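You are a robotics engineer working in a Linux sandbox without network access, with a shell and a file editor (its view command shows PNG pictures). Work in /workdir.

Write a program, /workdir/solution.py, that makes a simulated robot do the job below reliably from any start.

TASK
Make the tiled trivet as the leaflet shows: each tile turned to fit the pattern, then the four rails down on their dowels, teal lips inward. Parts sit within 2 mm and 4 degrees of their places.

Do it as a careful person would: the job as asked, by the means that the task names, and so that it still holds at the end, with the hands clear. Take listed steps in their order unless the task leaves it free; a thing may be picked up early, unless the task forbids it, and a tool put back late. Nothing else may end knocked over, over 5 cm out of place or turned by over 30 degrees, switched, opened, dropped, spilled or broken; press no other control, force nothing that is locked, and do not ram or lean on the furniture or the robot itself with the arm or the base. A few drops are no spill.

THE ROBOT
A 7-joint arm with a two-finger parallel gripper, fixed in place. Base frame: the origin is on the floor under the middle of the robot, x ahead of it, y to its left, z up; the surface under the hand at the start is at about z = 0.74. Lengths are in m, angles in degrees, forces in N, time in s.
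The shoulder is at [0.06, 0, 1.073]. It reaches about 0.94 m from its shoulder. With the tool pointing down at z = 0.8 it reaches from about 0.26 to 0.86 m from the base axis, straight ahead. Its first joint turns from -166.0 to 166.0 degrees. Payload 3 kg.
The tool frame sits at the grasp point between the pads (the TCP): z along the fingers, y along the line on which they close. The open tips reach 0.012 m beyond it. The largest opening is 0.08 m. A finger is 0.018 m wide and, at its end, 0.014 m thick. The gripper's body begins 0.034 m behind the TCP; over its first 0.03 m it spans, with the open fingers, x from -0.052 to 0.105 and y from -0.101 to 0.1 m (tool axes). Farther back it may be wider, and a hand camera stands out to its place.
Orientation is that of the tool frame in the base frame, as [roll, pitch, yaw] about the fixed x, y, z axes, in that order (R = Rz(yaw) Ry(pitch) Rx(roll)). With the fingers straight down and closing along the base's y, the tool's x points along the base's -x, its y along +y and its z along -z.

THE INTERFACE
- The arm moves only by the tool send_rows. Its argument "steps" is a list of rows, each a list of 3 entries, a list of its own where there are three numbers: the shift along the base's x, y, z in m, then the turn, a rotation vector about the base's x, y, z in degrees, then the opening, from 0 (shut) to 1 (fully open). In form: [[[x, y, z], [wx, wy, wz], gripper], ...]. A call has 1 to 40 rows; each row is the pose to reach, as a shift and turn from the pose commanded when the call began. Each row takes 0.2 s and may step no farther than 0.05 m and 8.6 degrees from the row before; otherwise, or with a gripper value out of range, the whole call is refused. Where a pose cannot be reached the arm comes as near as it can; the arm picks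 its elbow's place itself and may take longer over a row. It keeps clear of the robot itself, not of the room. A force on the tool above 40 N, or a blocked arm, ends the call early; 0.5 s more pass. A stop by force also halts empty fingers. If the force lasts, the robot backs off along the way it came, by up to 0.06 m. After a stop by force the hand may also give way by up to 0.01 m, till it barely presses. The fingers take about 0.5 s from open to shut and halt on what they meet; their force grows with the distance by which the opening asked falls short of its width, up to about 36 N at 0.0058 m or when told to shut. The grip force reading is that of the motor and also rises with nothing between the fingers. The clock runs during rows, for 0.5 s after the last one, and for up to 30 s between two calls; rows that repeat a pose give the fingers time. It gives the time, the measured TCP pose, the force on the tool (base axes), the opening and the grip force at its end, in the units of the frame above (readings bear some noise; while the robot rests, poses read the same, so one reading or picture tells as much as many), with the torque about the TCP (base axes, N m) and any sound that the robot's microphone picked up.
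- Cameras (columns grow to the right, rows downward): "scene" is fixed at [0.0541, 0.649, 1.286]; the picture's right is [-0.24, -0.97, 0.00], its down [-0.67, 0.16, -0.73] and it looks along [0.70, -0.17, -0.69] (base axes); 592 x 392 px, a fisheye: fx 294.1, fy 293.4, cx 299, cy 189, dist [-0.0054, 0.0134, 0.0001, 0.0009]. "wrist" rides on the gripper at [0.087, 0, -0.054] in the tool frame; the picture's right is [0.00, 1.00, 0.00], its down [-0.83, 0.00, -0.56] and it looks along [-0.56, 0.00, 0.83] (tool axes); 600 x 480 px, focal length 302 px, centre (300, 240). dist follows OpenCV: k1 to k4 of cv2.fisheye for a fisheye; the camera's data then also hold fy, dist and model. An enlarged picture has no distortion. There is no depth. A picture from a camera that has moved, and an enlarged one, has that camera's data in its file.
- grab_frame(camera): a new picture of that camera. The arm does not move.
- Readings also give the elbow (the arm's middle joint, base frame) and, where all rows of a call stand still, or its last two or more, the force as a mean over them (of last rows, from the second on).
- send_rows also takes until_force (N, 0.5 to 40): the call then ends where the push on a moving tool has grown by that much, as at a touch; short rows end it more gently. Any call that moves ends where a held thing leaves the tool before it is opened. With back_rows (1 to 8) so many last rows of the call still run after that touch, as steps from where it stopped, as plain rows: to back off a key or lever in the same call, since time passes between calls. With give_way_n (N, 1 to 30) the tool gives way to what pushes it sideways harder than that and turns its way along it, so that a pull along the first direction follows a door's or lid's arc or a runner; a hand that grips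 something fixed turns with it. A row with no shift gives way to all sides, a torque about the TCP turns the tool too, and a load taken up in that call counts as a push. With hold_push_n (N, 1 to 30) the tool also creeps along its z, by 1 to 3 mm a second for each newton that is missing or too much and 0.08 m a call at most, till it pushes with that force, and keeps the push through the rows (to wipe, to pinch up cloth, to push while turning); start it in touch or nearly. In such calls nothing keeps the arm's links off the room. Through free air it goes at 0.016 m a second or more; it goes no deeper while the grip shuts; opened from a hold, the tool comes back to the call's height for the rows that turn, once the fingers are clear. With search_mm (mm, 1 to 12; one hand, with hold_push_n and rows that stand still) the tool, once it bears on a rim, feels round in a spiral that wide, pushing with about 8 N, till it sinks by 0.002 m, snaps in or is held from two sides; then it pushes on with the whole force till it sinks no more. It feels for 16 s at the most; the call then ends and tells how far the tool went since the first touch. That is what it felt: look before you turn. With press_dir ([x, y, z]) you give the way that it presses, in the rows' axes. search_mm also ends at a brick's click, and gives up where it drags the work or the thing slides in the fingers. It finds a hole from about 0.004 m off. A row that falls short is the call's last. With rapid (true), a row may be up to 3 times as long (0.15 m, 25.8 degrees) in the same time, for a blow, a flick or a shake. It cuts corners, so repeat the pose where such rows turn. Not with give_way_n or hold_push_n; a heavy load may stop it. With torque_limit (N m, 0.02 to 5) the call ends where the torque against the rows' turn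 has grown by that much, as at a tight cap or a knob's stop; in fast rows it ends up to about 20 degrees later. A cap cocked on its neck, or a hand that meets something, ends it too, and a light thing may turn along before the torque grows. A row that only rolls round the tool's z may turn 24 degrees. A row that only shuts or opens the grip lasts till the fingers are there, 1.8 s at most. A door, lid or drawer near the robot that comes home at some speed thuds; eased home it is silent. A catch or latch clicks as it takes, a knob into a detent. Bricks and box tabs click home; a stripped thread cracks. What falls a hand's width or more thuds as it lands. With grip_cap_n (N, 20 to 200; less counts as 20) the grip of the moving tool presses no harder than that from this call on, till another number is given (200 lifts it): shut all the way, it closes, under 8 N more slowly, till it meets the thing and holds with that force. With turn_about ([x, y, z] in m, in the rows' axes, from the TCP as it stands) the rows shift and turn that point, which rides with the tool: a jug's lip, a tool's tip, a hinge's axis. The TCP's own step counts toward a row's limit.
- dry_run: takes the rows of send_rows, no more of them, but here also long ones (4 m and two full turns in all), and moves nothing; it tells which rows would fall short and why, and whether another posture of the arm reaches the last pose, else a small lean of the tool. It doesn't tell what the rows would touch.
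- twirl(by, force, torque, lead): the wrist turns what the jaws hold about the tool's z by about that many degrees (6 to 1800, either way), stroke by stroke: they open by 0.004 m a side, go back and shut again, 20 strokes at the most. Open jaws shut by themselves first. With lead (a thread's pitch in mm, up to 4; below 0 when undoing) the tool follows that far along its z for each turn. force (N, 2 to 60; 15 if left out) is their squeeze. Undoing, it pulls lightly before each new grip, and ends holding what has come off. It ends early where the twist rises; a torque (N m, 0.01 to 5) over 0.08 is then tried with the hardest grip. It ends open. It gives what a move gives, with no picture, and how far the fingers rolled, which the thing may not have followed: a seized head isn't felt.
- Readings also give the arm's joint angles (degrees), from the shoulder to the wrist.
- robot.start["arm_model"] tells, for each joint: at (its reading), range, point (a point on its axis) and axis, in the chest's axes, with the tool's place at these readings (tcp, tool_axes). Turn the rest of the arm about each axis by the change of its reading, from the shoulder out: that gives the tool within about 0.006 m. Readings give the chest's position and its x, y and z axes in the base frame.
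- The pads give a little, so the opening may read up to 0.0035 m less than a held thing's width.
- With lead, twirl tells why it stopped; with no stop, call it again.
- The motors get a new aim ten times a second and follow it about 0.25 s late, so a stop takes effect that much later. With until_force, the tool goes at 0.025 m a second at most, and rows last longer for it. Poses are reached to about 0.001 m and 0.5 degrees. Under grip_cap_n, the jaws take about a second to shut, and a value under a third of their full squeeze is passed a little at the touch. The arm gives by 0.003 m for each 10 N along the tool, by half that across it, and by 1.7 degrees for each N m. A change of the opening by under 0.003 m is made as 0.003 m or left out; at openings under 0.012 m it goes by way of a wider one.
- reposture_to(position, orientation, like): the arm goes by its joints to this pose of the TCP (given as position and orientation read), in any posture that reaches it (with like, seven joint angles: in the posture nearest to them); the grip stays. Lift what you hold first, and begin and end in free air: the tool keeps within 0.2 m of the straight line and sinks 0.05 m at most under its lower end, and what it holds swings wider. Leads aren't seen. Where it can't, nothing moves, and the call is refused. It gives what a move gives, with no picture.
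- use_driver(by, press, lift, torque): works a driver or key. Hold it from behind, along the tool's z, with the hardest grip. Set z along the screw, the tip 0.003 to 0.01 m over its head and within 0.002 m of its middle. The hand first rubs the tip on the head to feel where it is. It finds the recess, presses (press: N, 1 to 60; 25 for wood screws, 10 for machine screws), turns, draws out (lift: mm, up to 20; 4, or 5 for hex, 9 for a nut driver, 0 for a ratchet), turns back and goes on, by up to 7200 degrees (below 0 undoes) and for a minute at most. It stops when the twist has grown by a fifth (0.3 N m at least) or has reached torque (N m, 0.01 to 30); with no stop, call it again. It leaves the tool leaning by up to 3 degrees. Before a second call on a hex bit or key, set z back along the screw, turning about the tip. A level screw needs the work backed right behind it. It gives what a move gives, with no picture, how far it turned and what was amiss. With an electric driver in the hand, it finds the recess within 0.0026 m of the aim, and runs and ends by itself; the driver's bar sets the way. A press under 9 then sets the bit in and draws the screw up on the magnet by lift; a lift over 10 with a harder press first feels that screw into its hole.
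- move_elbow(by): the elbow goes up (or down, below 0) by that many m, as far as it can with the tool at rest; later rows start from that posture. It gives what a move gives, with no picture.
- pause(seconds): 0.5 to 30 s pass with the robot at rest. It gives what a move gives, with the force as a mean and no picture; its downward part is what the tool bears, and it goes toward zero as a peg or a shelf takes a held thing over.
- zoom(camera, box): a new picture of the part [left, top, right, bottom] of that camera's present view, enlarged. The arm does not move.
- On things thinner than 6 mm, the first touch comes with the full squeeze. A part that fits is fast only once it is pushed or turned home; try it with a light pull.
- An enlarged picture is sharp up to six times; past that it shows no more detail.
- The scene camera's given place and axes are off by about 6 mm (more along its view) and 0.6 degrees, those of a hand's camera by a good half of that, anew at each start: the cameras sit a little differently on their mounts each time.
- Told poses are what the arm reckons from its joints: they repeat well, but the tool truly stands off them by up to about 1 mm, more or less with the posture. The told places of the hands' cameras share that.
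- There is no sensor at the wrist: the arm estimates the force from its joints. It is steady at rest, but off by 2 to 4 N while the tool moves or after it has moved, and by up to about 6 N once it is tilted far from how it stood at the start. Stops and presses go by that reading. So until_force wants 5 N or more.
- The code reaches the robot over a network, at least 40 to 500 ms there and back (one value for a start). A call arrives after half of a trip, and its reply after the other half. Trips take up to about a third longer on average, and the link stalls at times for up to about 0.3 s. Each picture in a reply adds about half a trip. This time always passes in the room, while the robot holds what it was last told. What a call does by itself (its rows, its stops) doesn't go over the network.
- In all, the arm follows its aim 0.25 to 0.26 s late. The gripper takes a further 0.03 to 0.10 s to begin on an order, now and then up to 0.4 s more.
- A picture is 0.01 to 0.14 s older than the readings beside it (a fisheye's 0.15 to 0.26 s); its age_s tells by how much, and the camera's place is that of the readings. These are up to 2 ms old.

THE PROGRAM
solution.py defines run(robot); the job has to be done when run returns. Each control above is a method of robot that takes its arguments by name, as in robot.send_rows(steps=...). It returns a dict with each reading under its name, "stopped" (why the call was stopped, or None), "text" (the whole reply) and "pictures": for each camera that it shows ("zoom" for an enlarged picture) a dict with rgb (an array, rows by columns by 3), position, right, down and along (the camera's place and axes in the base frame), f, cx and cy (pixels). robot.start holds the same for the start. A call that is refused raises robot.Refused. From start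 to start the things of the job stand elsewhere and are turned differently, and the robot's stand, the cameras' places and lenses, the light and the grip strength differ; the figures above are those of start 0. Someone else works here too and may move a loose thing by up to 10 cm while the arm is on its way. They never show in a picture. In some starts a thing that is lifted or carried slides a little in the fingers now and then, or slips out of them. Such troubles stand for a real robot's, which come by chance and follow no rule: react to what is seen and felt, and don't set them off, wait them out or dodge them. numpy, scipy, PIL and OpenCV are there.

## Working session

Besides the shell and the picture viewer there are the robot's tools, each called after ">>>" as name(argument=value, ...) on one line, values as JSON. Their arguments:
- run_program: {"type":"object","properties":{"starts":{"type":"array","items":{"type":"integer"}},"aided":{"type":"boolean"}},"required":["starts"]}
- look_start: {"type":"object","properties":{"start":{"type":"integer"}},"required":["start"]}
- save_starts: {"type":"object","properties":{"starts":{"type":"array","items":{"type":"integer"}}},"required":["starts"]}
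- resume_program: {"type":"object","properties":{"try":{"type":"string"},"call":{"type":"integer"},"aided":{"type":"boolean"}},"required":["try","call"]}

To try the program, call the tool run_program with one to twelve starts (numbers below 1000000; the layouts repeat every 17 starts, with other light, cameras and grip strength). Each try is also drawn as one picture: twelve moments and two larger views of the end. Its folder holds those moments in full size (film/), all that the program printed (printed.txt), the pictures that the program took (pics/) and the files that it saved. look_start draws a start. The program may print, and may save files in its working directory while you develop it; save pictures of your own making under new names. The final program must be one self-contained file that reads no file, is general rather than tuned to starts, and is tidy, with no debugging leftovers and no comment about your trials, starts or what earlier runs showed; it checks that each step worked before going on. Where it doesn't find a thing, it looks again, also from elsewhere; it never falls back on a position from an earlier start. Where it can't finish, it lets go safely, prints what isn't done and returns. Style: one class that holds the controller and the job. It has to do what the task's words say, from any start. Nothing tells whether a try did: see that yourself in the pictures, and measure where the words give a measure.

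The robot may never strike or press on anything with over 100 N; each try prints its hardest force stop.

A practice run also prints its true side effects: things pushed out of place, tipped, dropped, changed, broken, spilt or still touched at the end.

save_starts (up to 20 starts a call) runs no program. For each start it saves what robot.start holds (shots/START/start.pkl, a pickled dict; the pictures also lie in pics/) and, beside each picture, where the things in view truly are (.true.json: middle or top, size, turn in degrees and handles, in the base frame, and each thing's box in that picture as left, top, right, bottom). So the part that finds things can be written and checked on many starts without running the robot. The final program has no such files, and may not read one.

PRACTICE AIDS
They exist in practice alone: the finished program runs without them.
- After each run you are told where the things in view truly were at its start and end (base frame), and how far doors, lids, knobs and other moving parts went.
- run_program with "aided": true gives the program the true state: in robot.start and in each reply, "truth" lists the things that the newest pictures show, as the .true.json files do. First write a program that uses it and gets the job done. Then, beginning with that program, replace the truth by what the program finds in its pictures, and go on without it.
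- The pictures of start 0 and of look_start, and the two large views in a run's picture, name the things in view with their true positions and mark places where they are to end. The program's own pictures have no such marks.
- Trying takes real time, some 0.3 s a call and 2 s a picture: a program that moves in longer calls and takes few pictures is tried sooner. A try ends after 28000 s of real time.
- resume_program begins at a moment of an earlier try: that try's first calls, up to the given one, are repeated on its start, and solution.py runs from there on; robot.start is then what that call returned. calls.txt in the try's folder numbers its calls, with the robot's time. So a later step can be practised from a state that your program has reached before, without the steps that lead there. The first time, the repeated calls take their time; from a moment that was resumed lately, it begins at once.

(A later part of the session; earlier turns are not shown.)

```bash
cd /workdir && cat dev/01_head.py && cat dev/03_vision.py
```

```text
"""Makes the tiled trivet: twelve tiles into their pockets, then four rails onto their dowels.

Everything is found with the hand camera, by fitting drawn models of the things to its pictures.
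Poses are 4x4 matrices in the base frame; a part's frame sits in the middle of its top face.
"""
from functools import lru_cache
from itertools import islice, product
from types import SimpleNamespace

import cv2
import numpy as np
from scipy.ndimage import map_coordinates
from scipy.optimize import least_squares, minimize
from scipy.spatial.transform import Rotation

MM = 0.001
UP = np.array([0.0, 0.0, 1.0])

# The kit.
PITCH = 52 * MM
TILE_HALF, TILE_THICK = 24 * MM, 10 * MM
BOARD_HALF, BOARD_THICK = np.array([130, 104]) * MM, 20 * MM
RIB_HEIGHT, MAT_THICK = 4 * MM, 9 * MM
DOWEL_HEIGHT, DOWEL_RADIUS = 12 * MM, 4 * MM
RAIL_THICK, RAIL_BACK, RAIL_LIP = 14.5 * MM, -12 * MM, 18.8 * MM
RAILS = {  # half lengths of body and lip, place of the holes, place on the board
    "short rail": SimpleNamespace(half=79.2 * MM, lip=71.9 * MM, hole=52 * MM, seat=117.75 * MM),
    "long rail": SimpleNamespace(half=129.6 * MM, lip=105.5 * MM, hole=78 * MM, seat=91.75 * MM),
}
TILES = ("yellow tile", "green tile", "blue tile")
SHEET_WIDTH, SHEET_LENGTH, SHEET_COLUMN, SHEET_LEAN, STAND_DEPTH = 0.424, 0.302, 0.1025, 30.0, 0.19
WHITE, BLUE, GREEN = (225, 225, 225), (35, 60, 165), (45, 130, 75)
YELLOW, ORANGE, TEAL = (225, 185, 35), (195, 70, 30), (50, 150, 175)
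WALNUT, OAK, BLACK = (105, 65, 60), (160, 125, 90), (25, 15, 12)
TABLE_HEIGHT = 0.74

# The robot.
UPPER_ARM, FOREARM, ELBOW_OFFSET, LINK_RADIUS = 0.316, 0.384, 0.0825, 0.056
WRIST_OFFSET, WRIST_HEIGHT = 0.088, 0.207
SHORTEST_STRETCH, LONGEST_STRETCH = 0.25, 0.715
TIP, FINGER_HALF, FINGER_THICK, FULL_OPENING = 12 * MM, 9 * MM, 14 * MM, 0.08
CAMERA_PLACE, CAMERA_AXIS = np.array([0.087, 0.0, -0.054]), np.array([-0.56, 0.0, 0.83])
ARM_GIVE = 13 * MM  # how far the board lags behind the aim while the fingertips draw it
BLOOM = 0.4  # pixels

# The handling. Fingers don't fit between seated parts, so parts are held by their upper half.
GRIP_DEPTH, FINGER_ROOM = 4.7 * MM, 4 * MM
HOVER, CARRY_HEIGHT = 38 * MM, 22 * MM
LEAST_DROP, GREATEST_DROP = 2.5 * MM, 8 * MM
TOUCH_FORCE, DOWEL_FORCE, PRESS_FORCE = 7, 12, 15
RAIL_REACH = 0.81  # farther out, the hand would have to lean more than a rail can on its dowels


# ---------------------------------------------------------------- geometry

def pose(position=(0, 0, 0), yaw=0.0):
    c, s = np.cos(np.radians(yaw)), np.sin(np.radians(yaw))
    T = np.array([[c, -s, 0, 0], [s, c, 0, 0], [0, 0, 1, 0], [0, 0, 0, 1]])
    T[:3, 3] = position
    return T


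def twist(step):
    """A pose from a shift and a rotation vector in radians."""
    T = pose(step[:3])
    T[:3, :3] = cv2.Rodrigues(np.array(step[3:6], float))[0]
    return T


def turned(by):
    """A pose from a rotation vector in degrees."""
    return twist([0, 0, 0, *np.radians(by)])


def hand(position, yaw, tilt=0.0):
    """A tool pose, fingers down and the camera behind as seen along yaw; tilt swings the fingers toward the camera."""
    return pose(position, yaw) @ turned((0, 180 + tilt, 0))


def moved_to(T, position):
    return pose(position - T[:3, 3]) @ T


def raised(T, by):
    return pose(by * UP) @ T


def carry(T, points):
    return np.asarray(points) @ T[:3, :3].T + T[:3, 3]


def unit(vector):
    return np.asarray(vector) / np.linalg.norm(vector)


def wrap(angle):
    return (angle + 180.0) % 360.0 - 180.0


def bearing(vector):
    return np.degrees(np.arctan2(vector[1], vector[0]))


def yaw_of(T):
    """The turn about the vertical, of a part that lies face up or of a tool that points down."""
    return bearing([T[1, 1] + np.sign(T[2, 2]) * T[0, 0], np.sign(T[2, 2]) * T[1, 0] - T[0, 1]])


def slope_of(T):
    return np.degrees(np.arccos(min(1.0, abs(T[2, 2]))))


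def levelled(T):
    return pose(T[:3, 3], yaw_of(T))


def turn_between(A, B):
    return Rotation.from_matrix(B[:3, :3] @ A[:3, :3].T).as_rotvec(degrees=True)


def gap(A, B):
    return float(np.linalg.norm(A[:2, 3] - B[:2, 3]))


def near(A, B, distance, angle):
    return np.linalg.norm(A[:3, 3] - B[:3, 3]) < distance and np.linalg.norm(turn_between(A, B)) < angle


def without(things, unwanted):
    return [thing for thing in things if not any(thing is other for other in unwanted)]


def polar(radius, angle):
    return radius * np.array([np.cos(np.radians(angle)), np.sin(np.radians(angle))])


def lattice(low, high, spacing):
    """Points that fill a box, its corners included."""
    return np.array(list(product(*[np.linspace(a, b, int(np.ceil(abs(b - a) / spacing)) + 1)
                                   for a, b in zip(low, high)])))


def glide(A, B, step=0.04, spin=None):
    """The poses after A on a straight way to B; spin is the turn about the vertical, else the shorter one."""
    spin = wrap(yaw_of(B) - yaw_of(A)) if spin is None else spin
    lean = A[:3, :3].T @ turn_between(A, pose(yaw=-spin) @ B)
    shift = B[:3, 3] - A[:3, 3]
    count = int(np.ceil(max(np.linalg.norm(shift) / step, (abs(spin) + np.linalg.norm(lean)) / 7.5, 1)))
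    return [moved_to(pose(yaw=spin * share) @ A @ turned(lean * share), A[:3, 3] + shift * share)
            for share in np.arange(1, count + 1) / count]


# ---------------------------------------------------------------- the kit

def leaflet_steps():
    """Each part's kind and place on the board, in the leaflet's order."""
    def tile(kind, x, y, yaw):
        return kind, pose((x * PITCH, y * PITCH, TILE_THICK), yaw)

    def rail(kind, side):
        return kind, pose((*polar(RAILS[kind].seat, side), RAIL_THICK), side + 90)

    return ([tile("yellow tile", -0.5, 0, 0), tile("yellow tile", 0.5, 0, 180)]
            + [tile("green tile", 1.5, 0, 0), tile("green tile", -1.5, 0, 180)]
            + [tile("green tile", x, y, 90 * y) for y in (1, -1) for x in (-0.5, 0.5)]
            + [tile("blue tile", 1.5 * x, y, bearing((x, y)) - 45) for y in (1, -1) for x in (-1, 1)]
            + [rail("short rail", 0), rail("short rail", 180), rail("long rail", 90), rail("long rail", 270)])


def part_box(kind):
    """The least and greatest corner of a part in its own frame."""
    if kind in TILES:
        return np.array([-TILE_HALF, -TILE_HALF, -TILE_THICK]), np.array([TILE_HALF, TILE_HALF, 0.0])
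    half = RAILS[kind].half
    return np.array([-half, RAIL_BACK, -RAIL_THICK]), np.array([half, RAIL_LIP, 0.0])


@lru_cache(None)
def part_points(kind):
    return lattice(*part_box(kind), 0.015)


def solid(part):
    """Points that fill a part where it lies."""
    return carry(part.T, part_points(part.kind))


def width_of(kind):
    low, high = part_box(kind)
    return high[1] - low[1]


def sheet_of(stand):
    """The frame of the leaflet's sheet, x out of its face and z up along it, from the middle of the stand's front."""
    return raised(stand, 4 * MM) @ turned((0, -SHEET_LEAN, 0))


# ---------------------------------------------------------------- seeing

def told_camera(picture):
    T = pose(picture["position"])
    T[:3, :3] = Rotation.from_matrix(np.column_stack([picture[k] for k in ("right", "down", "along")])).as_matrix()
    return T


def make_view(picture, mount_error):
    rgb = cv2.GaussianBlur(picture["rgb"].astype(np.float32), (0, 0), 0.7)
    told = told_camera(picture)
    return SimpleNamespace(rgb=rgb, told=told, camera=told @ twist(mount_error), f=picture["f"],
                           centre=np.array([picture["cx"], picture["cy"]]) - 0.5,
                           hidden=np.zeros(rgb.shape[:2], np.uint8))


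def project(view, points):
    local = (np.asarray(points) - view.camera[:3, 3]) @ view.camera[:3, :3]
    return local[..., :2] / np.maximum(local[..., 2:], 1e-3) * view.f + view.centre


def onto_level(view, pixels, height):
    """Where the lines of sight through these pixels meet a level plane."""
    pixels = np.atleast_2d(pixels)
    rays = np.column_stack([(pixels - view.centre) / view.f, np.ones(len(pixels))]) @ view.camera[:3, :3].T
    eye = view.camera[:3, 3]
    return eye + rays * ((height - eye[2]) / np.minimum(rays[:, 2:], -1e-3))


def hide(view, points):
    """Marks the part of the picture that a convex body covers."""
    ahead = points[(points - view.camera[:3, 3]) @ view.camera[:3, 2] > 0.01]
    if len(ahead) > 2:
        cv2.fillConvexPoly(view.hidden, cv2.convexHull(project(view, ahead).astype(np.int32)), 1)


def behind(view, bodies):
    """A copy of the view in which these bodies are hidden too."""
    view = SimpleNamespace(**{**vars(view), "hidden": view.hidden.copy()})
    for points in bodies:
        hide(view, points)
    return view


def in_sight(view, points, border=3):
    pixels = project(view, points)
    rows, columns = view.hidden.shape
    inside = (pixels >= border).all(-1) & (pixels[..., 0] < columns - border) & (pixels[..., 1] < rows - border)
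    index = np.where(inside[..., None], pixels, 0).astype(int)
    return inside & (view.hidden[index[..., 1], index[..., 0]] == 0)


def from_above(view, height, step, around=None, reach=0.6):
    """The picture laid out on a level plane; columns run along x and rows along y."""
    middle = onto_level(view, np.array(view.hidden.shape[::-1]) / 2, height)[0] if around is None else around
    marks = np.arange(-reach, reach, step)
    x, y = np.meshgrid(middle[0] + marks, middle[1] + marks)
    points = np.dstack([x, y, np.full_like(x, height)])
    seen = in_sight(view, points)
    if not seen.any():
        return None
    rows, columns = np.flatnonzero(seen.any(1)), np.flatnonzero(seen.any(0))
    part = np.s_[rows[0]:rows[-1] + 1, columns[0]:columns[-1] + 1]
    pixels = project(view, points[part]).astype(np.float32)
    spread = 0.4 * view.f * step / max(view.camera[2, 3] - height, 0.05)
    rgb = cv2.GaussianBlur(view.rgb, (0, 0), spread) if spread > 0.6 else view.rgb
    rgb = cv2.remap(rgb, pixels[..., 0], pixels[..., 1], cv2.INTER_LINEAR, borderMode=cv2.BORDER_REPLICATE)
    return SimpleNamespace(rgb=rgb, seen=seen[part], points=points[part], step=step)


def best_matches(plan, kinds, radius, yaws, least):
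    """The places where one of the drawings correlates with the plan, best first, as lists of (kind, pose)."""
    half = int(radius / plan.step)
    mask = round_mask(half)

    def spread(picture, kernel):
        return cv2.filter2D(picture, -1, kernel, borderType=cv2.BORDER_REPLICATE)

    rgb = plan.rgb - 128
    power = (spread(rgb * rgb, mask) - spread(rgb, mask) ** 2 / mask.sum()).sum(2)
    norm = np.sqrt(np.maximum(power, 0) + 30 * mask.sum())
    channels = cv2.split(rgb)
    scores = np.array([[sum(map(spread, channels, template(kind, half, plan.step, yaw))) / norm for yaw in yaws]
                       for kind in kinds])
    best = scores.max((0, 1)) * plan.seen
    peaks = np.argwhere((best > least) & (best >= cv2.dilate(best, mask.astype(np.uint8))))
    return [[(kinds[k], pose(plan.points[row, column], yaws[scores[k, :, row, column].argmax()]))
             for k in np.argsort(-scores[:, :, row, column].max(1))]
            for row, column in sorted(peaks, key=lambda peak: -best[tuple(peak)])]


def find_edges(view, model, T, window):
    """Looks for each edge sample within window (m) of where the pose puts it."""
    points = carry(T, model[:, 0:3])
    eye = view.camera[:3, 3] - points
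    usable = in_sight(view, points) & ((model[:, 9:12] @ T[:3, :3].T * eye).sum(1) > 0)
    model, points, eye = model[usable], points[usable], eye[usable]
    normals = model[:, 3:6] @ T[:3, :3].T
    pixels = project(view, points)
    heading = project(view, points + np.cross(T[:3, 2], normals) * 1e-4) - pixels
    across = heading[:, ::-1] * [1, -1] / np.maximum(np.linalg.norm(heading, axis=1, keepdims=True), 1e-12)
    across *= np.sign(((project(view, points + normals * 1e-4) - pixels) * across).sum(1))[:, None]
    found = SimpleNamespace(model=model, across=across, pixels=pixels, good=np.zeros(len(model), bool),
                            scale=np.linalg.norm(eye, axis=1) / view.f)
    if not len(model):
        return found
    width = max(window / np.median(found.scale), 1.5)
    offsets = np.arange(-np.ceil(width) - 1, np.ceil(width) + 1.25, 0.5)
    spots = pixels[:, None] + across[:, None] * offsets[:, None]
    profile = np.dstack([map_coordinates(view.rgb[..., c], [spots[..., 1], spots[..., 0]], order=1, mode="nearest")
                         for c in range(3)])
    change = profile[:, 2:] - profile[:, :-2]
    step = model[:, None, 6:9] / np.maximum(np.linalg.norm(model[:, None, 6:9], axis=2, keepdims=True), 1)
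    size = np.linalg.norm(change, axis=2)
    strength = np.where(step.any(2), (change * step).sum(2), size)
    left, mid, right = strength[:, :-2], strength[:, 1:-1], strength[:, 2:]
    peak = (mid >= left) & (mid > right) & (mid > 2.5) & (mid > 0.6 * size[:, 1:-1])
    best = (peak * mid * np.exp(-(offsets[2:-2] / width) ** 2)).argmax(1)
    pick = np.arange(len(model)), best
    fine = 0.25 * (right[pick] - left[pick]) / np.maximum(2 * mid[pick] - left[pick] - right[pick], 1e-6)
    found.good, found.strength = peak[pick], mid[pick]
    found.pixels = pixels + across * np.where(found.good, offsets[2:-2][best] + fine, 0)[:, None]
    return found


def misses(view, found, T, bloom):
    """How many pixels the found edges lie off the model, where bright areas spill over by BLOOM + bloom."""
    off = ((project(view, carry(T, found.model[:, :3])) - found.pixels) * found.across).sum(1)
    return off - (BLOOM + bloom) * found.model[:, 6:9].sum(1) / 420


def fit(view, model, start, shift=(0.02, 0.02, 0.02), turn=(20, 20, 20), windows=(4, 2.5, 1.5, 1, 0.7)):
    """Fits an edge model to a picture; shift and turn tell how far it may be off along its own axes.

    Of the model's edges, share is in sight; of those, score was found in place, and support with good contrast.
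    The place is uncertain by doubt.
    """
    leeway = np.concatenate([shift, np.radians(turn), [0.3]])
    x = np.zeros(7)
    for window in windows:
        found = find_edges(view, model, start @ twist(x), window * MM)
        if found.good.sum() < 15:
            return SimpleNamespace(T=start, score=0.0, support=0.0, share=0.0, doubt=np.inf)
        tolerance = max(0.3 * window * MM / np.median(found.scale), 0.5)
        for _ in range(3):
            off = misses(view, found, start @ twist(x), x[6])
            slopes = np.column_stack([(misses(view, found, start @ twist(x + d), x[6] + d[6]) - off) / 1e-6
                                      for d in np.eye(7) * 1e-6])
            weight = found.good / (1 + (off / tolerance) ** 2) ** 2 / (2 * tolerance) ** 2
            stiffness = slopes.T @ (slopes * weight[:, None]) + np.diag(leeway ** -2)
            x = x - np.linalg.solve(stiffness, slopes.T @ (weight * off) + x / leeway ** 2)
    T = start @ twist(x)
    close = found.good & (np.abs(misses(view, found, T, x[6])) < np.maximum(0.7, 0.3 * MM / found.scale))
    return SimpleNamespace(T=T, score=float(close.mean()), share=len(close) / len(model),
                           samples=found.model[:, :2], close=close,
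                           support=float((close * np.minimum(found.strength / 15, 1)).mean()),
                           doubt=float(np.sqrt(np.diag(np.linalg.inv(stiffness))[:3].max())))


def fit_part(view, kind, start, holes=1):
    """The tile or rail that lies about at start, or None. A rail has to show so many empty holes."""
    turn = (4, 4, 20) if kind in TILES else (1, 1, 10)
    seen = fit(view, edges(kind), start, (0.02, 0.02, 0.003), turn, (5, 3.5, 2.5))
    seen = fit(view, edges(kind), seen.T, turn=(20, 20, 20) if kind in TILES else (4, 10, 10),
               windows=(3, 2, 1.5, 1, 0.7))
    if kind in RAILS and 0.5 < seen.score < 0.9:
        rolled = fit(view, edges(kind), seen.T, turn=(20, 10, 10), windows=(2, 1.5, 1, 0.7))
        seen = rolled if rolled.score > seen.score + 0.07 else seen
    if seen.score < (0.8 if kind in TILES else 0.6) or seen.share < 0.4 or not near(start, seen.T, 0.03, 35):
        return None
    if kind in RAILS and holes:
        rims = [seen.close[np.linalg.norm(seen.samples - (side * RAILS[kind].hole, 0), axis=1) < 6 * MM]
                for side in (-1, 1)]
        rates = [rim.mean() for rim in rims if len(rim) > 20]
        if len(rates) < holes or max(rates) < 0.6 or min(rates) < (0.5 if holes == 2 else 0.3):
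            return None
    return SimpleNamespace(kind=kind, T=seen.T, score=seen.score, doubt=seen.doubt)


def tile_matches(view, height, around, reach, least):
    plan = from_above(view, height, 2.5 * MM, around, reach)
    return best_matches(plan, TILES, 22 * MM, range(0, 360, 10), least) if plan else []


def leaning_tile(view, point):
    """The tile that leans steeply near a point, or None."""
    fits = []
    for slope, side in product((25, 48), range(0, 360, 45)):
        plane = pose(point, side) @ turned((slope, 0, 0))
        aslant = SimpleNamespace(**{**vars(view), "camera": np.linalg.inv(plane) @ view.camera})
        if unit(aslant.camera[:3, 3])[2] > 0.3:
            for (kind, T), *_ in tile_matches(aslant, 0.0, (0, 0), 0.045, 0.6)[:1]:
                fits += filter(None, [fit_part(view, kind, plane @ T)])
    return max(fits, key=lambda part: part.score, default=None)


def find_tiles(view, height, around, reach, tipped=False):
    """The tiles in a view; those that are tipped far off the level only if asked for."""
    matches = tile_matches(view, height, around, reach, 0.35 if tipped else 0.5)[:20]
    fits = (next(filter(None, (fit_part(view, *guess) for guess in guesses[:2])), None) for guesses in matches)
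    tiles = list(filter(None, fits))
    if tipped:
        level = [tile for tile in tiles if slope_of(tile.T) < 12]
        rest = [T for (_, T), *_ in matches if all(gap(T, tile.T) > 0.035 for tile in level)]
        tiles += filter(None, (leaning_tile(view, T[:3, 3]) for T in rest[:6]))
    return tiles


def teal_strips(plan):
    """The two ends of each straight teal strip in a plan, also where strips touch."""
    red, green, blue = cv2.split(plan.rgb)
    teal = ((np.minimum(green, blue) - red) > 0.2 * green + 4) & plan.seen
    count, labels, stats, _ = cv2.connectedComponentsWithStats(teal.astype(np.uint8))
    normals = np.array([(*polar(1, angle), 0) for angle in range(180)])
    for label in np.flatnonzero(stats[1:count, cv2.CC_STAT_AREA] > 200) + 1:
        blob = rest = plan.points[labels == label]
        for _ in range(4):
            bands = np.round(normals @ (rest - rest[0]).T / (5 * MM)).astype(int)
            band = max((row == np.bincount(row - row.min()).argmax() + row.min() for row in bands), key=np.sum)
            strip = rest[band]
            for _ in range(3):
                middle = strip.mean(0)
                axes = np.linalg.svd(strip - middle, full_matrices=False)[2]
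                strip = blob[np.abs((blob - middle) @ axes[1]) < 4.5 * MM]
            length = (strip - middle) @ axes[0]
            if np.ptp(length) > 0.1:
                yield middle + np.outer([length.min(), length.max()], axes[0])
            rest = rest[np.abs((rest - middle) @ axes[1]) > 6 * MM]
            if len(rest) < 200 or np.ptp(length) < 0.06:
                break


def rail_guesses(view, ends, rise, lean):
    """The kinds and poses of rails whose lip may show between these ends; rise and lean tip them off the level."""
    eye = view.camera[:3, 3]
    for (kind, rail), flip in product(RAILS.items(), (1, -1)):
        first, last = eye + (ends[::flip] - eye) * (1 + np.outer([-rise, rise], rail.lip / (ends[0, 2] - eye[2])))
        along, seen = unit(last - first), np.linalg.norm(last - first) / 2
        spare = rail.lip - seen
        middles = [eye + ((first + last) / 2 - eye) * rail.lip / seen]
        middles += [first + along * rail.lip, last - along * rail.lip] if 3 * MM < abs(spare) < 0.03 else []
        for middle in middles:
            if -0.03 < middle[2] - ends[0, 2] < 0.045:
                T = pose(middle, bearing(along)) @ turned((0, -np.degrees(np.arcsin(along[2])), 0))
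                yield kind, T @ turned((lean, 0, 0)) @ pose((0, -15.5 * MM, 0))


def find_rails(view, height, around, reach, tipped):
    """The rails in a view; those that are tipped far off the level only if asked for."""
    plan = from_above(view, height, MM, around, reach)
    rails = []
    for ends in teal_strips(plan) if plan else []:
        fits = []
        for rise, lean in [(0, 0)] + tipped * [(0.2, 0), (-0.2, 0), (0, 25), (0, -25), (0, 50), (0, -50)]:
            if not any(seen.score > 0.9 for seen in fits):
                guesses = rail_guesses(view, ends, rise, lean)
                fits += filter(None, (fit_part(view, *guess, holes=2) for guess in guesses))
        rails += sorted((seen for seen in fits if seen.score > 0.8), key=lambda seen: seen.score)[-1:]
    return rails


def same_part(one, other):
    """Whether two sightings lie too close together to be of two parts."""
    doubt = max(one.doubt, other.doubt)
    if one.kind == other.kind and near(one.T, other.T, 3 * MM + 3 * doubt, 6 + doubt / MM):
        return True
    low, high = part_box(other.kind)
    core = part_points(one.kind) * [0.6, 0.6, 0] + part_box(one.kind)[0][2] / 2 * UP
    return clearance(carry(one.T, core), [block(other.T, low - doubt * UP, high + doubt * UP)]) < 0


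def fit_bare_board(view, start, places=(np.eye(4),)):
    """The bare board, from a start that is off by up to half a pocket, or by that from one of the places; or None."""
    def best(starts, windows):
        fits = [fit(view, edges("grid"), T, (0.02, 0.02, 0.01), (0.5, 0.5, 10), windows) for T in starts]
        return max(fits, key=lambda seen: seen.support * seen.share ** 0.3).T

    ribs = best([start @ pose((*polar(0.018, angle), 0)) for angle in (45, 135, 225, 315)], (24, 16, 10, 6, 3))
    ribs = best([ribs @ place for place in places], (4, 3, 2, 1.5))
    seen = fit(view, edges("board"), ribs, (0.02, 0.02, 0.01), (1, 1, 5), (3, 2, 1.2, 0.8))
    return seen if seen.support > 0.7 else None


def find_bare_board(view, height):
    """The fit of the bare board anywhere in the view, or None."""
    plan = from_above(view, height, 5 * MM)
    pockets = [pose((i * PITCH, j * PITCH, 0)) for i in (-1, 0, 1) for j in (-1, 0, 1)]
    pockets += [pose((i * PITCH, j * PITCH, 0), 90) for i in (-0.5, 0.5) for j in (-0.5, 0.5)]
    for (_, start), in best_matches(plan, ["board"], 0.14, range(0, 180, 3), 0.3)[:3] if plan else []:
        seen = fit_bare_board(view, start, pockets)
        if seen and seen.share > 0.2:
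            seen.T = levelled(seen.T)
            return seen
    return None


def stand_faces():
    half = SHEET_WIDTH / 2
    return [carry(sheet_of(np.eye(4)), lattice((0, -half, 0), (0, half, SHEET_LENGTH), 0.05)),
            lattice((-STAND_DEPTH, -half, 0), (0, half, 0), 0.05)]


def leaflet_likeness(views, places, yaw, spacing):
    """How well the leaflet's print correlates with the views, summed over them, for a stand at each of the places."""
    points, white = leaflet_print(spacing)
    turn, total = pose(yaw=yaw), np.zeros(len(places))
    for view in views:
        facing = (view.camera[:3, 3] - places) @ sheet_of(turn)[:3, 0] > 0.05
        if facing.any():
            pixels = project(view, carry(turn, points) + places[facing, None]).astype(np.float32)
            shade = cv2.remap(view.whiteness, pixels, None, cv2.INTER_LINEAR, borderValue=np.nan)
            seen = np.isfinite(shade)
            count = seen.sum(1, keepdims=True) + 1e-6
            shade, drawn = [(part - part.sum(1, keepdims=True) / count) * seen
                            for part in (np.nan_to_num(shade), white * seen)]
            total[facing] += (shade * drawn).sum(1) / np.sqrt(((shade ** 2).sum(1) + 50 * count[:, 0]) * len(white) / 4)
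    return total


def fit_stand(views, start):
    """The pose of the leaflet's stand that suits the views best near a start, and how well it does."""
    def stand_at(x):
        return start @ pose((x[0], x[1], 0), 200 * x[2])

    def misfit(x):
        return -leaflet_likeness(views, stand_at(x)[None, :3, 3], yaw_of(stand_at(x)), 6 * MM)[0]

    best = minimize(misfit, np.zeros(3), method="Nelder-Mead",
                    options=dict(initial_simplex=0.01 * np.eye(4, 3), xatol=0.3 * MM, fatol=0.002))
    return SimpleNamespace(T=stand_at(best.x), score=-best.fun)


def find_stand(views, board):
    """The pose of the leaflet's stand, which faces the board, or None."""
    def best_fit(poses):
        return max((fit_stand(views, T) for T in poses), key=lambda seen: seen.score)

    for view in views:
        view.whiteness = np.where(view.hidden, np.float32(np.nan), cv2.GaussianBlur(view.rgb.min(2), (0, 0), 1.5))
    starts = []
    for yaw in range(0, 360, 6):
        foot = pose(board[:3, 3] - BOARD_THICK * UP, yaw)
        places = carry(foot, lattice((-0.6, -0.7, 0), (-0.1, 0.7, 0), 0.02))
        likeness = leaflet_likeness(views, places, yaw, 0.026)
        starts += [(likeness[k], pose(places[k], yaw)) for k in np.argsort(likeness)[-3:]]
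    best = best_fit(T for _, T in sorted(starts, key=lambda start: -start[0])[:10])
    best = best_fit(best.T @ pose((0, columns * SHEET_COLUMN, 0)) for columns in range(-2, 3))
    return best.T if best.score > 0.7 else None


def calibrate(views, board):
    """The camera's error on its mount and the board's pose from views of the board; None if they don't agree.

    The views can't tell a higher camera from a higher board, so the board's height is taken as it is given.
    """
    def board_at(x):
        return pose(board[:3, 3] + (x[6], x[7], 0), yaw_of(board) + np.degrees(x[8]))

    def residuals(x):
        for view, _ in sightings:
            view.camera = view.told @ twist(x[:6])
        return np.concatenate([misses(view, found, board_at(x), x[9])[found.good] for view, found in sightings])

    fits = [(view, fit_bare_board(view, board)) for view in views]
    sightings = [(view, find_edges(view, edges("board"), seen.T, 0.8 * MM)) for view, seen in fits if seen]
    if len(sightings) < 4:
        return None
    x = least_squares(residuals, np.zeros(10), x_scale=[1e-3] * 9 + [1], loss="soft_l1", f_scale=0.5).x
    return (x[:6], board_at(x)) if np.percentile(np.abs(residuals(x)), 70) < 0.6 else None
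```

```bash
cd /workdir && sed -n 320,675p dev/05_job.py
```

```text
    # ------------------------------------------------------------ looking

    def look(self):
        view = make_view(self.robot.grab_frame(camera="wrist")["pictures"]["wrist"], self.mount)
        self.note_pose(view.told @ self.camera_to_tool, self.aim)
        for points in finger_points(round(self.reading["grip_width"], 3)):
            hide(view, carry(self.tool, points))
        return self.past_leaflet(view)

    def past_leaflet(self, view):
        return view if self.stand is None else behind(view, [carry(self.stand, face) for face in stand_faces()])

    def glances(self):
        """A view from where the hand is, then views with the hand turned, for glaze can mirror a lamp."""
        yield self.look()
        here = self.lifted(self.tool, 0.01)
        for yaw, tilt in ((35, 0), (-35, 0), (0, 20), (0, -15)):
            T = moved_to(pose(yaw=yaw) @ here @ turned((0, tilt, 0)), here[:3, 3])
            if self.comfortable(T):
                self.go(self.lifted(T))
                yield self.look()

    def comfortable(self, T):
        posture = posture_for(self.arm, T)
        return posture is not None and posture.spare > 10 and posture.stretch < 0.708 and self.room(posture) > 0.02

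    def views_of(self, target, distance, count, tilts=(15, 0, 30, -15)):
        """Views of a point from up to so many sides."""
        options = [viewpoint(target, distance, self.azimuth(target) + yaw, tilt)
                   for yaw in range(-90, 181, 45) for tilt in tilts]
        options = [T for T in options if self.comfortable(T)
                   and clearance(np.linspace(target, carry(T, CAMERA_PLACE), 12)[2:], self.leaflet_blocks()) > 0]
        for _ in range(count):
            if not options:
                return
            T = min(options, key=lambda T: abs(self.spin_to(T)) + abs(slope_of(T) - tilts[0]))
            self.go(T)
            yield self.look()
            options = [other for other in options if abs(wrap(yaw_of(other) - yaw_of(T))) > 60]

    def wide_view(self, azimuth, radius=0.40):
        self.go(hand((*(self.arm.shoulder[:2] + polar(radius, azimuth)), self.table + 0.51), azimuth, 12))
        return self.look()

    def survey(self):
        """Finds the board and the leaflet from high up."""
        self.require(self.follow(glide(self.tool, raised(self.tool, self.table + 0.51 - self.tool[2, 3]))))
        side = 1 if self.azimuth(self.tool[:3, 3]) > 0 else -1
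        boards = []
        for azimuths, radius in (((45, 0, -45), 0.4), ((-90, -22, 22, 90), 0.5)):
            views = [self.wide_view(side * azimuth, radius) for azimuth in azimuths]
            self.wide_views += views
            boards += filter(None, (find_bare_board(view, self.table + BOARD_THICK) for view in views))
            if boards:
                self.board = max(boards, key=lambda seen: seen.support * seen.share).T
                self.stand = find_stand(self.wide_views, self.board)
                if self.stand is not None:
                    return
        if not boards:
            raise RuntimeError("the board is nowhere to be seen")

    def calibrate_camera(self):
        """Learns how the camera sits from views of the board, and its height over the fingertips from a touch."""
        self.opening = 0.0
        for _ in range(3):
            if not self.find_board():
                continue
            middle = self.board[:3, 3]
            views = [*self.views_of(middle, 0.24, 4, (0,)), *self.views_of(middle, 0.16, 2, (0,))]
            result = calibrate(views, self.board)
            if result:
                break
        else:
            raise RuntimeError("the board could not be measured")
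        self.mount, board = result
        self.board = board
        self.table = board[2, 3] - BOARD_THICK
        for x in (-0.5, 0.5, -1.5):
            touch = hand(carry(board, (x * PITCH, 0, TIP)), yaw_of(self.tool))
            self.go(raised(touch, 0.02))
            error = self.feel_down(raised(touch, -0.016)) - 0.016
            self.follow(glide(self.tool, raised(touch, 0.03)))
            if abs(error) < 0.014:
                self.mount[:3] += (touch @ np.linalg.inv(self.camera_to_tool))[2, :3] * error
                self.board = raised(board, error)
                self.table += error
                return
        raise RuntimeError("the board is not where the camera shows it")

    def find_parts(self):
        for view in self.wide_views:
            view.camera = view.told @ twist(self.mount)
        if self.stand is not None:
            self.stand = fit_stand(self.wide_views, pose((*self.stand[:2, 3], self.table), yaw_of(self.stand))).T
        for view in self.wide_views:
            self.take_stock(self.past_leaflet(view), self.board[:3, 3], 0.7)
        for kinds in (RAILS, TILES):
            places = [part.T[:3, 3] for part in self.loose if part.kind in kinds]
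            if places:
                middle = (np.min(places, axis=0) + np.max(places, axis=0)) / 2
                for view in self.views_of(middle, 0.3, 1):
                    self.take_stock(view, middle, 0.3)
        self.search(self.tool[:3, 3])
        self.outline_mats()

    def outline_mats(self):
        """The mats show too faintly to be fitted; they are taken to reach a little past the parts that lie on them."""
        for kinds in (TILES, RAILS):
            points = [solid(part) for part in self.loose if part.kind in kinds and self.lies_on_mat(part)]
            if points:
                middle, size, yaw = cv2.minAreaRect(np.vstack(points)[:, :2].astype(np.float32))
                half = np.array(size) / 2 + 0.012
                self.mats.append(block(pose((*middle, self.table), yaw), (*-half, 0), (*half, MAT_THICK)))

    def lies_on_mat(self, part):
        return slope_of(part.T) == 0 and abs(solid(part)[:, 2].min() - self.table - MAT_THICK) < 4 * MM

    def search(self, around):
        """Looks for missing parts: near a place first, then all over the table."""
        if not self.missing():
            return
        self.opening = 0.0
        around = np.array([around[0], around[1], self.table + 0.02])
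        wide = (self.wide_view(self.azimuth(self.board[:3, 3]) + turn, 0.5) for turn in (-40, 0, 40))
        for views, reach in ((self.views_of(around, 0.3, 2), 0.3), (self.views_of(self.board[:3, 3], 0.3, 2), 0.3),
                             (wide, 0.7)):
            for view in views:
                self.measure_board(view)
                self.take_stock(view, None, reach)
                if not self.missing():
                    return

    def take_stock(self, view, around, reach, height=None):
        """Brings the list of loose parts up to date from a view, and gives those that the view shows.

        With no place to look around, the whole view is searched, for tipped parts too.
        """
        height = self.table + 0.022 if height is None else height
        sightings = [fit_part(view, part.kind, part.T) for part in self.loose
                     if np.linalg.norm(part.T[:3, 3] - view.camera[:3, 3]) < 2.5 * reach]
        astray = self.missing() if around is None else set()
        sightings += find_tiles(view, height, around, reach, not astray.isdisjoint(TILES))
        sightings += find_rails(view, height, around, max(reach, 0.2), not astray.isdisjoint(RAILS))
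        shown = []
        for part in sorted(filter(None, sightings), key=lambda part: part.doubt / part.score ** 3):
            if any(same_part(part, other) for other in shown + self.seated()):
                continue
            if slope_of(part.T) < 1.5 + part.doubt / (0.8 * MM):
                part.T = levelled(part.T)
            twins = [other for other in without(self.loose, shown) if same_part(part, other)]
            known = next((twin for twin in twins if twin.kind == part.kind), part)
            if part.doubt < 2 * known.doubt or not near(part.T, known.T, 2 * MM + 2 * part.doubt, 4 + part.doubt / MM):
                vars(known).update(vars(part))
            self.loose = without(self.loose, twins) + [known]
            shown.append(known)
        return shown

    def board_models(self, view, board):
        """The edges of the board that the seated parts leave in sight; then these with the seated parts' edges.

        Each comes with the score that it has to reach, which allows for the play of the parts in their seats.
        """
        filled = [seat for seat in self.seats if seat.taken is not None]
        cover = behind(view, [carry(board @ seat.taken, part_points(seat.kind) * 1.03) for seat in filled])
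        bare = edges("board")[in_sight(cover, carry(board, edges("board")[:, :3]))]
        yield bare, 0.62
        if filled:
            yield np.vstack([bare] + [moved_edges(edges(seat.kind)[::4], seat.taken) for seat in filled]), 0.52

    def fit_board(self, view, start):
        """The board's pose if it lies about at start, else None."""
        for windows in ((2.5, 1.5, 1, 0.7), (8, 5, 3, 2, 1, 0.7)):
            for model, least in self.board_models(view, start):
                seen = fit(view, model, start, (0.02, 0.02, 0.7 * MM), (0.01, 0.01, 5), windows)
                if seen.score > least and seen.support > 0.4 and seen.share * len(model) > 50 and seen.doubt < 0.7 * MM:
                    return levelled(seen.T)
        return None

    def measure_board(self, view):
        board = self.fit_board(view, self.board)
        self.board = self.board if board is None else board
        return board is not None

    def find_board(self):
        """Looks for the board around its last place."""
        for distance in (0.28, 0.42):
            for view in map(self.past_load, self.views_of(self.board[:3, 3], distance, 3)):
                filled = [seat for seat in self.seats if seat.taken is not None]
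                if filled:
                    tiles = find_tiles(view, self.board[2, 3] + TILE_THICK, self.board[:3, 3], 0.25)
                    guesses = [tile.T @ np.linalg.inv(seat.taken) for tile in tiles for seat in filled
                               if tile.kind == seat.kind and abs(tile.T[2, 3] - self.board[2, 3] - TILE_THICK) < 5 * MM]
                    guesses = [pose((*T[:2, 3], self.board[2, 3]), yaw_of(T)) for T in guesses]
                    guesses = sorted(guesses, key=lambda T: abs(wrap(yaw_of(T) - yaw_of(self.board))))
                    board = next((T for T in (self.fit_board(view, T) for T in guesses) if T is not None), None)
                else:
                    seen = find_bare_board(view, self.board[2, 3])
                    board = None if seen is None else seen.T
                if board is not None:
                    self.board = board
                    self.loose = [part for part in self.loose
                                  if not any(same_part(part, other) for other in self.seated())]
                    return True
        return False

    # ------------------------------------------------------------ planning

    def strain(self, posture):
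        """How hard a posture is on the arm: for being near the leaflet, the end of its reach or a joint's limit."""
        if posture is None or posture.spare < 8 or abs(posture.swivel) > 65:
            return np.inf
        room = self.arm_room(posture)
        if room < 3 * MM:
            return np.inf
        return (8 * shortfall(room, 0.03) + 4 * shortfall(LONGEST_STRETCH - posture.stretch, 0.012)
                + 3 * shortfall(posture.spare, 20) + (posture.swivel / 35) ** 2)

    def best_posture(self, T):
        """The posture that holds the tool at T with least strain, or None."""
        best = posture_for(self.arm, T)
        if best is not None and self.strain(best) > 1:
            best = min((posture_for(self.arm, T, swing) for swing in range(-90, 91, 5)), key=self.strain)
        return best if np.isfinite(self.strain(best)) else None

    def plan_grasp(self, part, seat, limit=np.inf, releases=None):
        """The best grasp of a part, for a seat if it can go there straight away; None if none costs under limit."""
        if self.lying_over(part.kind, part.T, 0.0):
            return None
        releases = {} if releases is None else releases
        blocks, best = self.blocks(part.T, part), None
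        opening = width_of(part.kind) + 2 * FINGER_ROOM
        fingers = np.vstack(finger_points(opening))
        for way, (cost, grip) in enumerate(grips(part.kind)):
            if cost >= limit:
                break
            T = part.T @ grip
            cost += abs(self.spin_to(T)) / 200
            ends = T, self.board @ seat.place @ grip
            cost += 5 * sum(near(failure, end, 0.012, 15) for failure, end in product(self.failures, ends))
            if cost >= limit or posture_for(self.arm, T) is None:
                continue
            finger_room, body_room = clearance(carry(T, fingers), blocks), clearance(carry(T, body_points()), blocks)
            if finger_room < 0.8 * MM or body_room < 3 * MM:
                continue
            cost += 3 * shortfall(finger_room, 2.5 * MM) + 3 * shortfall(body_room, 0.015)
            cost += 6 * (clearance(carry(T, fingers), self.mats) < 0.5 * MM)
            posture = self.best_posture(T) if cost < limit else None
            cost += self.strain(posture)
            if cost < limit and part.kind == seat.kind:
                if way not in releases:
                    releases[way] = self.plan_release(grip, seat, part)
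                cost += releases[way].cost if releases[way] else 10
            if cost < limit:
                limit = cost
                best = SimpleNamespace(cost=cost, part=part, grip=grip, T=T, opening=opening, posture=posture)
        return best

    def plan_release(self, grip, seat, part=None):
        """Where to let go of a part over its seat, the hand leaning a little if the seat is far; None if nowhere."""
        target = self.board @ seat.place
        blocks, best = self.blocks(target, part), None
        fingers = np.vstack(finger_points(width_of(seat.kind) + 2 * FINGER_ROOM))
        foot = pose(part_box(seat.kind)[0][2] * UP, 90 * round(yaw_of(grip) / 90))
        for lean in (0, 2, -2, 4, -4, 6, -6):
            if best and best.cost <= abs(lean) / 2 + 1:
                break
            T = target @ foot @ turned((lean, 0, 0)) @ np.linalg.inv(foot) @ grip
            close = [body for body in blocks if clearance(carry(T, fingers), [body]) < 2 * MM]
            drop = next((drop for drop in np.arange(LEAST_DROP, GREATEST_DROP + 0.1 * MM, 0.5 * MM)
                         if clearance(carry(raised(T, drop), fingers), close) > 0.7 * MM), None)
            if drop is None or clearance(carry(raised(T, drop), body_points()), blocks) < 4 * MM:
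                continue
            posture = self.best_posture(raised(T, drop))
            cost = self.strain(posture) + abs(lean) / 2 + (drop / (4 * MM)) ** 2
            if cost < (best.cost if best else np.inf):
                best = SimpleNamespace(cost=cost, T=raised(T, drop), drop=drop, posture=posture)
        return best

    def best_grasp(self, parts, seat):
        best, releases = None, {}
        for part in sorted(parts, key=lambda part: gap(part.T, self.board)):
            best = self.plan_grasp(part, seat, best.cost if best else np.inf, releases) or best
            if best and self.lies_on_board(best.part):
                break
        return best

    def lies_on_board(self, part):
        return (np.abs(carry(np.linalg.inv(self.board), part.T[:3, 3])[:2]) < BOARD_HALF + 0.015).all()

    def wanted(self, seat):
        """The parts that lie in a seat's way, else those that are meant for it."""
        parts = self.lying_in(seat) or [part for part in self.loose if part.kind == seat.kind]
        if not parts:
            raise RuntimeError("none is to be seen")
        return parts

    def second_choice(self, part, seat):
        """Looks closer at a part that offers no grasp; gives one of a wanted part or of what hems it in, or None."""
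        place = part.T[:3, 3]
        shown = [other for view in self.views_of(place, 0.2, 2) for other in self.take_stock(view, place, 0.15)]
        if not any(other is part for other in shown):
            self.loose = without(self.loose, [part])
            raise RuntimeError(f"a {part.kind} is no longer where it was")
        parts = self.wanted(seat)
        bodies = [block(other.T, *part_box(other.kind)) for other in parts]
        neighbours = [other for other in without(self.loose, parts) if clearance(solid(other), bodies) < 0.03]
        return self.best_grasp(parts, seat) or self.best_grasp(neighbours, seat)

    # ------------------------------------------------------------ handling

    def find_again(self, part):
        """Measures a loose part from close by; False, and it is forgotten, if it isn't there."""
        for view in islice(self.glances(), 3):
            if any(other is part for other in self.take_stock(view, part.T[:3, 3], 0.1, part.T[2, 3])):
                return True
        self.loose = without(self.loose, [part])
        return False

    def take(self, plan, seat):
        """Looks at a part once more from just above it, and picks it up."""
        part = plan.part
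        for attempt in range(4):
            self.opening = plan.opening
            self.go(raised(plan.T, HOVER), plan.posture)
            if attempt:
                self.take_stock(self.look(), part.T[:3, 3], 0.1, part.T[2, 3])
            elif not self.find_again(part):
                raise RuntimeError(f"a {part.kind} is no longer where it was")
            plan = self.plan_grasp(part, seat)
            if plan is None:
                raise RuntimeError(f"a {part.kind} lies too awkwardly to be gripped")
            if near(self.tool, raised(plan.T, HOVER), 0.03, 12):
                break
        else:
            raise RuntimeError(f"a {part.kind} doesn't lie still")
        above = pose(part.T[:3, 2] * 0.012) @ plan.T
        self.require(self.follow(glide(self.tool, raised(above, 0.008), 0.02) + [above]))
        self.settle(above, 1.2 * MM)
        self.failures += [plan.T, plan.T @ turned((0, 0, 180))]
        if self.feel_down(plan.T) > 1.5 * MM:
            raise RuntimeError(f"a finger met something beside a {part.kind}")
        self.settle(plan.T, 0.8 * MM)
        self.set_fingers(0.0)
        if abs(self.reading["grip_width"] + MM - width_of(part.kind)) > 2.5 * MM:
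            self.set_fingers(plan.opening + 2 * FINGER_ROOM)
            raise RuntimeError(f"the fingers didn't close squarely on a {part.kind}")
        del self.failures[-2:]
        self.held = SimpleNamespace(kind=part.kind, grip=np.linalg.inv(part.T) @ self.tool, tries_left=3)
        self.loose = without(self.loose, [part])
        if self.lies_on_mat(part):
            self.vacated.append(part)

    def measure_grip(self, view):
        """Finds how the held part sits in the fingers; False if the view doesn't show it."""
        pads, fits = pose((0, 0, TIP - 3 * MM)), []
        for slide, pivot in product((0, 6 * MM, -6 * MM), (0, 5, -5, 11, -11)):
```

```bash
cd /workdir && cat tmp/rev.py tmp/rev8.py dev/lib.py tmp/ed.py tmp/judge.py; ls runs/045_start168 runs/045_start168/pics | head -40; cat runs/045_start168/printed.txt
```

```text
# offline review on the pictures of a clean run
import sys;sys.path.insert(0,'/workdir/dev')
from lib import *
def pics(run): return sorted(glob.glob('/workdir/runs/%s/pics/*_wrist.png'%run),key=lambda f:int(f.split('/')[-1].split('_')[0]))
C2T=None
def viewof(f,mount,w=0.0):
    global C2T
    p=loadpic(f);v=make_view(p,mount)
    if C2T is None:
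        st=pickle.load(open('/workdir/shots/1018/start.pkl','rb'));C2T=np.linalg.inv(told_camera(st['pictures']['wrist']))@toolof(st)
    for pts in finger_points(w): hide(v,carry(v.told@C2T,pts))
    return v
def setup(run):
    fs=pics(run);vs=[viewof(f,np.zeros(6)) for f in fs[1:14]]
    b=next(s for s in (find_bare_board(v,.76) for v in vs if v.camera[2,3]<1.1) if s).T;b[2,3]=.76
    return calibrate([v for v in vs if v.camera[2,3]<.99],b)
if __name__=='__main__':
    run='036_start1011';mount,board=setup(run);print(mount,desc(board))
    m=TrivetMaker.__new__(TrivetMaker);m.board=board;m.seats=[SimpleNamespace(kind=k,place=p,taken=p) for k,p in leaflet_steps()]
    for n in (332,334,336,339,341,343):
        v=viewof('runs/%s/pics/%d_wrist.png'%(run,n),mount);print(n,m.measure_board(v),desc(m.board))
        for s in m.seats[12:]:
            T=m.board@s.place;p=fit_part(v,s.kind,T)
            a=fit(v,edges(s.kind),T,(0.02,0.02,0.003),(1,1,10),(5,3.5,2.5));b=fit(v,edges(s.kind),a.T,turn=(4,10,10),windows=(3,2,1.5,1,.7))
            c=fit(v,edges(s.kind),T,(3*MM,3*MM,1*MM),(1,1,3),(2.5,1.5,1,.7))
            rims=lambda b:[round(float(b.close[np.linalg.norm(b.samples-(x*RAILS[s.kind].hole,0),axis=1)<6*MM].mean()),2) for x in (-1,1)] if b.score else None
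            print('  ',s.kind,bool(p),desc(np.linalg.inv(T)@b.T),'sc %.2f sh %.2f d %.1f'%(b.score,b.share,b.doubt*1e3),rims(b),'| tight',desc(np.linalg.inv(T)@c.T),'%.2f'%c.score,rims(c))
import sys,os;sys.path.insert(0,'/workdir/tmp')
from rev import *
run='045_start168'
mount,board=setup(run);print(desc(board))
T=pose((0.182,0.821,0.7635),34)@pose((0,-3.4*MM,0))
out=[]
for f in pics(run):
    n=int(f.split('/')[-1].split('_')[0])
    if n>345: break
    v=viewof(f,mount,0.0)
    sh=in_sight(v,carry(T,part_points('short rail'))).mean()
    if sh<.5: continue
    a=fit(v,edges('short rail'),T,(0.02,0.02,0.003),(1,1,10),(5,3.5,2.5));b=fit(v,edges('short rail'),a.T,turn=(4,10,10),windows=(3,2,1.5,1,.7))
    rims=[b.close[np.linalg.norm(b.samples-(x*RAILS['short rail'].hole,0),axis=1)<6*MM] for x in (-1,1)] if b.score else []
    plan=from_above(v,.762,MM,T[:3,3],.2)
    print(n,'d %.2f share %.2f sc %.2f'%(np.linalg.norm(v.camera[:3,3]-T[:3,3]),sh,b.score),[round(r.mean(),2) for r in rims if len(r)],desc(b.T),'strips',[np.round(e[:,:2]*1e3).astype(int).tolist() for e in teal_strips(plan)],[(r.kind,round(r.score,2)) for r in find_rails(v,.762,T[:3,3],.2,False)])
    out.append(f)
print(' '.join(out))
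import glob,pickle,json,time,sys
exec(''.join(open(f).read() for f in sorted(glob.glob('/workdir/dev/0[1-5]_*.py'))))
np.set_printoptions(suppress=True,linewidth=200)
def loadpic(f):
    p=json.load(open(f[:-4]+'.json')); p['rgb']=cv2.imread(f)[:,:,::-1].copy(); return p
def desc(T): 
    e=Rotation.from_matrix(T[:3,:3]).as_euler('xyz',degrees=True)
    return '(%.1f %.1f %.1f) rp %.1f %.1f yaw %.2f'%(*(T[:3,3]*1e3),*e)
def draw(view,items,sc=1):
    im=view.rgb[:,:,::-1].clip(0,255).astype(np.uint8).copy();im[view.hidden>0]//=2
    im=cv2.resize(im,None,fx=sc,fy=sc,interpolation=cv2.INTER_CUBIC)
    for k,T in items:
        f=find_edges(view,edges(k) if isinstance(k,str) else k,T,.7*MM)
        for u,g in zip(project(view,carry(T,f.model[:,:3])),f.good): cv2.circle(im,tuple(np.round(((u+.5)*sc-.5)).astype(int)),0 if sc<2 else 1,(0,255,0) if g else (0,0,255),-1)
    return im
def toolof(st):
    T=pose(st['position']);T[:3,:3]=Rotation.from_euler('xyz',st['orientation'],degrees=True).as_matrix();return T
def fing(v,p):
    st=p['state'];T=toolof(st)
    for f in finger_points(round(st['grip_width'],3)): hide(v,carry(T,f))
    return v
def states(run):
    S=pickle.load(open('/workdir/runs/%s/states.pkl'%run,'rb'))
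    return {s['n']:s for s in S}
def maker(run,n):
    s=states(run)[n];m=TrivetMaker.__new__(TrivetMaker);vars(m).update(pickle.loads(s['state']));m.reading=s['reading'];m.wide_views=[];m.aim=m.tool
    p=loadpic(picof(run,n))
    class R:
        def grab_frame(s,camera): return dict(pictures=dict(wrist=p))
    m.robot=R();return m,m.look()
def picof(run,n):
    ns=list(states(run));fs=sorted(glob.glob('/workdir/runs/%s/pics/*_wrist.png'%run),key=lambda f:int(f.split('/')[-1].split('_')[0]))
    return fs[len(fs)-len(ns)+ns.index(n)]
def show(run,ns,cols=2,sc=1):
    import subprocess
    subprocess.run(['python','/workdir/tmp/mm.py','/workdir/tmp/o.png',str(cols),str(sc)]+[picof(run,n) for n in ns])
V='/workdir/dev/03_vision.py';J='/workdir/dev/05_job.py';H='/workdir/dev/01_head.py';M='/workdir/dev/02_models.py';P='/workdir/dev/04_plan.py';D='/workdir/dev/debug.py'
def sub(p,a,b,c=1):
    s=open(p).read();assert a in s,(p,a);assert c==0 or s.count(a)==1,('many',a);open(p,'w').write(s.replace(a,b))
def between(p,a,b,new):
    s=open(p).read();i=s.index(a);j=s.index(b,i+1);open(p,'w').write(s[:i]+new+s[j:])
# measures a pasted truth list against the pattern
import re,sys,numpy as np
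def judge(text):
    P=[(k,np.array(eval(p)),float(t)) for k,p,t in re.findall(r'(\w+ \w+) middle (\[[^\]]*\]), turned (-?[\d.]+)',text)]
    R=[p for k,p,t in P if 'rail' in k];c=np.mean(R,0)[:2]
    s=[p for k,p,t in P if k=='short rail'];l=[p for k,p,t in P if k=='long rail']
    ax=(s[0]-s[1])[:2];yaw=np.degrees(np.arctan2(ax[1],ax[0]));ax/=np.linalg.norm(ax);ay=np.array([-ax[1],ax[0]])
    want=[('yellow tile',-26,0,0),('yellow tile',26,0,180),('green tile',78,0,0),('green tile',-78,0,180)]
    want+=[('green tile',x,52*y,90*y) for y in(1,-1) for x in(-26,26)]
    want+=[('blue tile',78*x,52*y,np.degrees(np.arctan2(y,x))-45) for y in(1,-1) for x in(-1,1)]
    want+=[('short rail',114.4,0,90),('short rail',-114.4,0,270),('long rail',0,88.4,180),('long rail',0,-88.4,0)]
    out=[]
    for k,x,y,t in want:
        q=min((a for a in P if a[0]==k),key=lambda a:np.linalg.norm(a[1][:2]-c-(x*ax+y*ay)/1e3))
        out.append((k,np.linalg.norm(q[1][:2]-c-(x*ax+y*ay)/1e3)*1e3,abs(q[1][2]-(.765 if 'tile' in k else .767))*1e3,(q[2]-yaw-t+180)%360-180))
    return out
for line in sys.stdin:
    if 'middle' in line:
        o=judge(line);print(line.split(':')[0],len(o),'parts; worst xy %.1f mm, z %.1f mm; turn offsets'%(max(a[1] for a in o),max(a[2] for a in o)),{k:sorted({round(a[3]) for a in o if a[0]==k}) for k in dict.fromkeys(a[0] for a in o)})
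runs/045_start168:
calls.txt
film
film.png
pics
printed.txt
solution.py

runs/045_start168/pics:
000_scene.json
000_scene.png
000_wrist.json
000_wrist.png
003_wrist.json
003_wrist.png
006_wrist.json
006_wrist.png
009_wrist.json
009_wrist.png
012_wrist.json
012_wrist.png
017_wrist.json
017_wrist.png
020_wrist.json
020_wrist.png
024_wrist.json
024_wrist.png
028_wrist.json
028_wrist.png
031_wrist.json
031_wrist.png
033_wrist.json
033_wrist.png
037_wrist.json
037_wrist.png
039_wrist.json
039_wrist.png
042_wrist.json
042_wrist.png
049_wrist.json
yellow tile: in place
yellow tile: the yellow tile slipped out of the fingers
yellow tile: in place
green tile: in place
green tile: in place
green tile: in place
green tile: in place
green tile: in place
green tile: in place
blue tile: in place
blue tile: in place
blue tile: in place
blue tile: in place
short rail: in place
short rail: none is to be seen
short rail: none is to be seen
short rail: none is to be seen
short rail: none is to be seen
short rail: none is to be seen
short rail: none is to be seen
short rail: none is to be seen
short rail: none is to be seen
short rail: none is to be seen
short rail: none is to be seen
short rail: none is to be seen
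short rail: none is to be seen
short rail: none is to be seen
short rail: none is to be seen
short rail: none is to be seen
Stopped: a short rail could not be put in its place. Not in place: short rail, long rail, long rail
```

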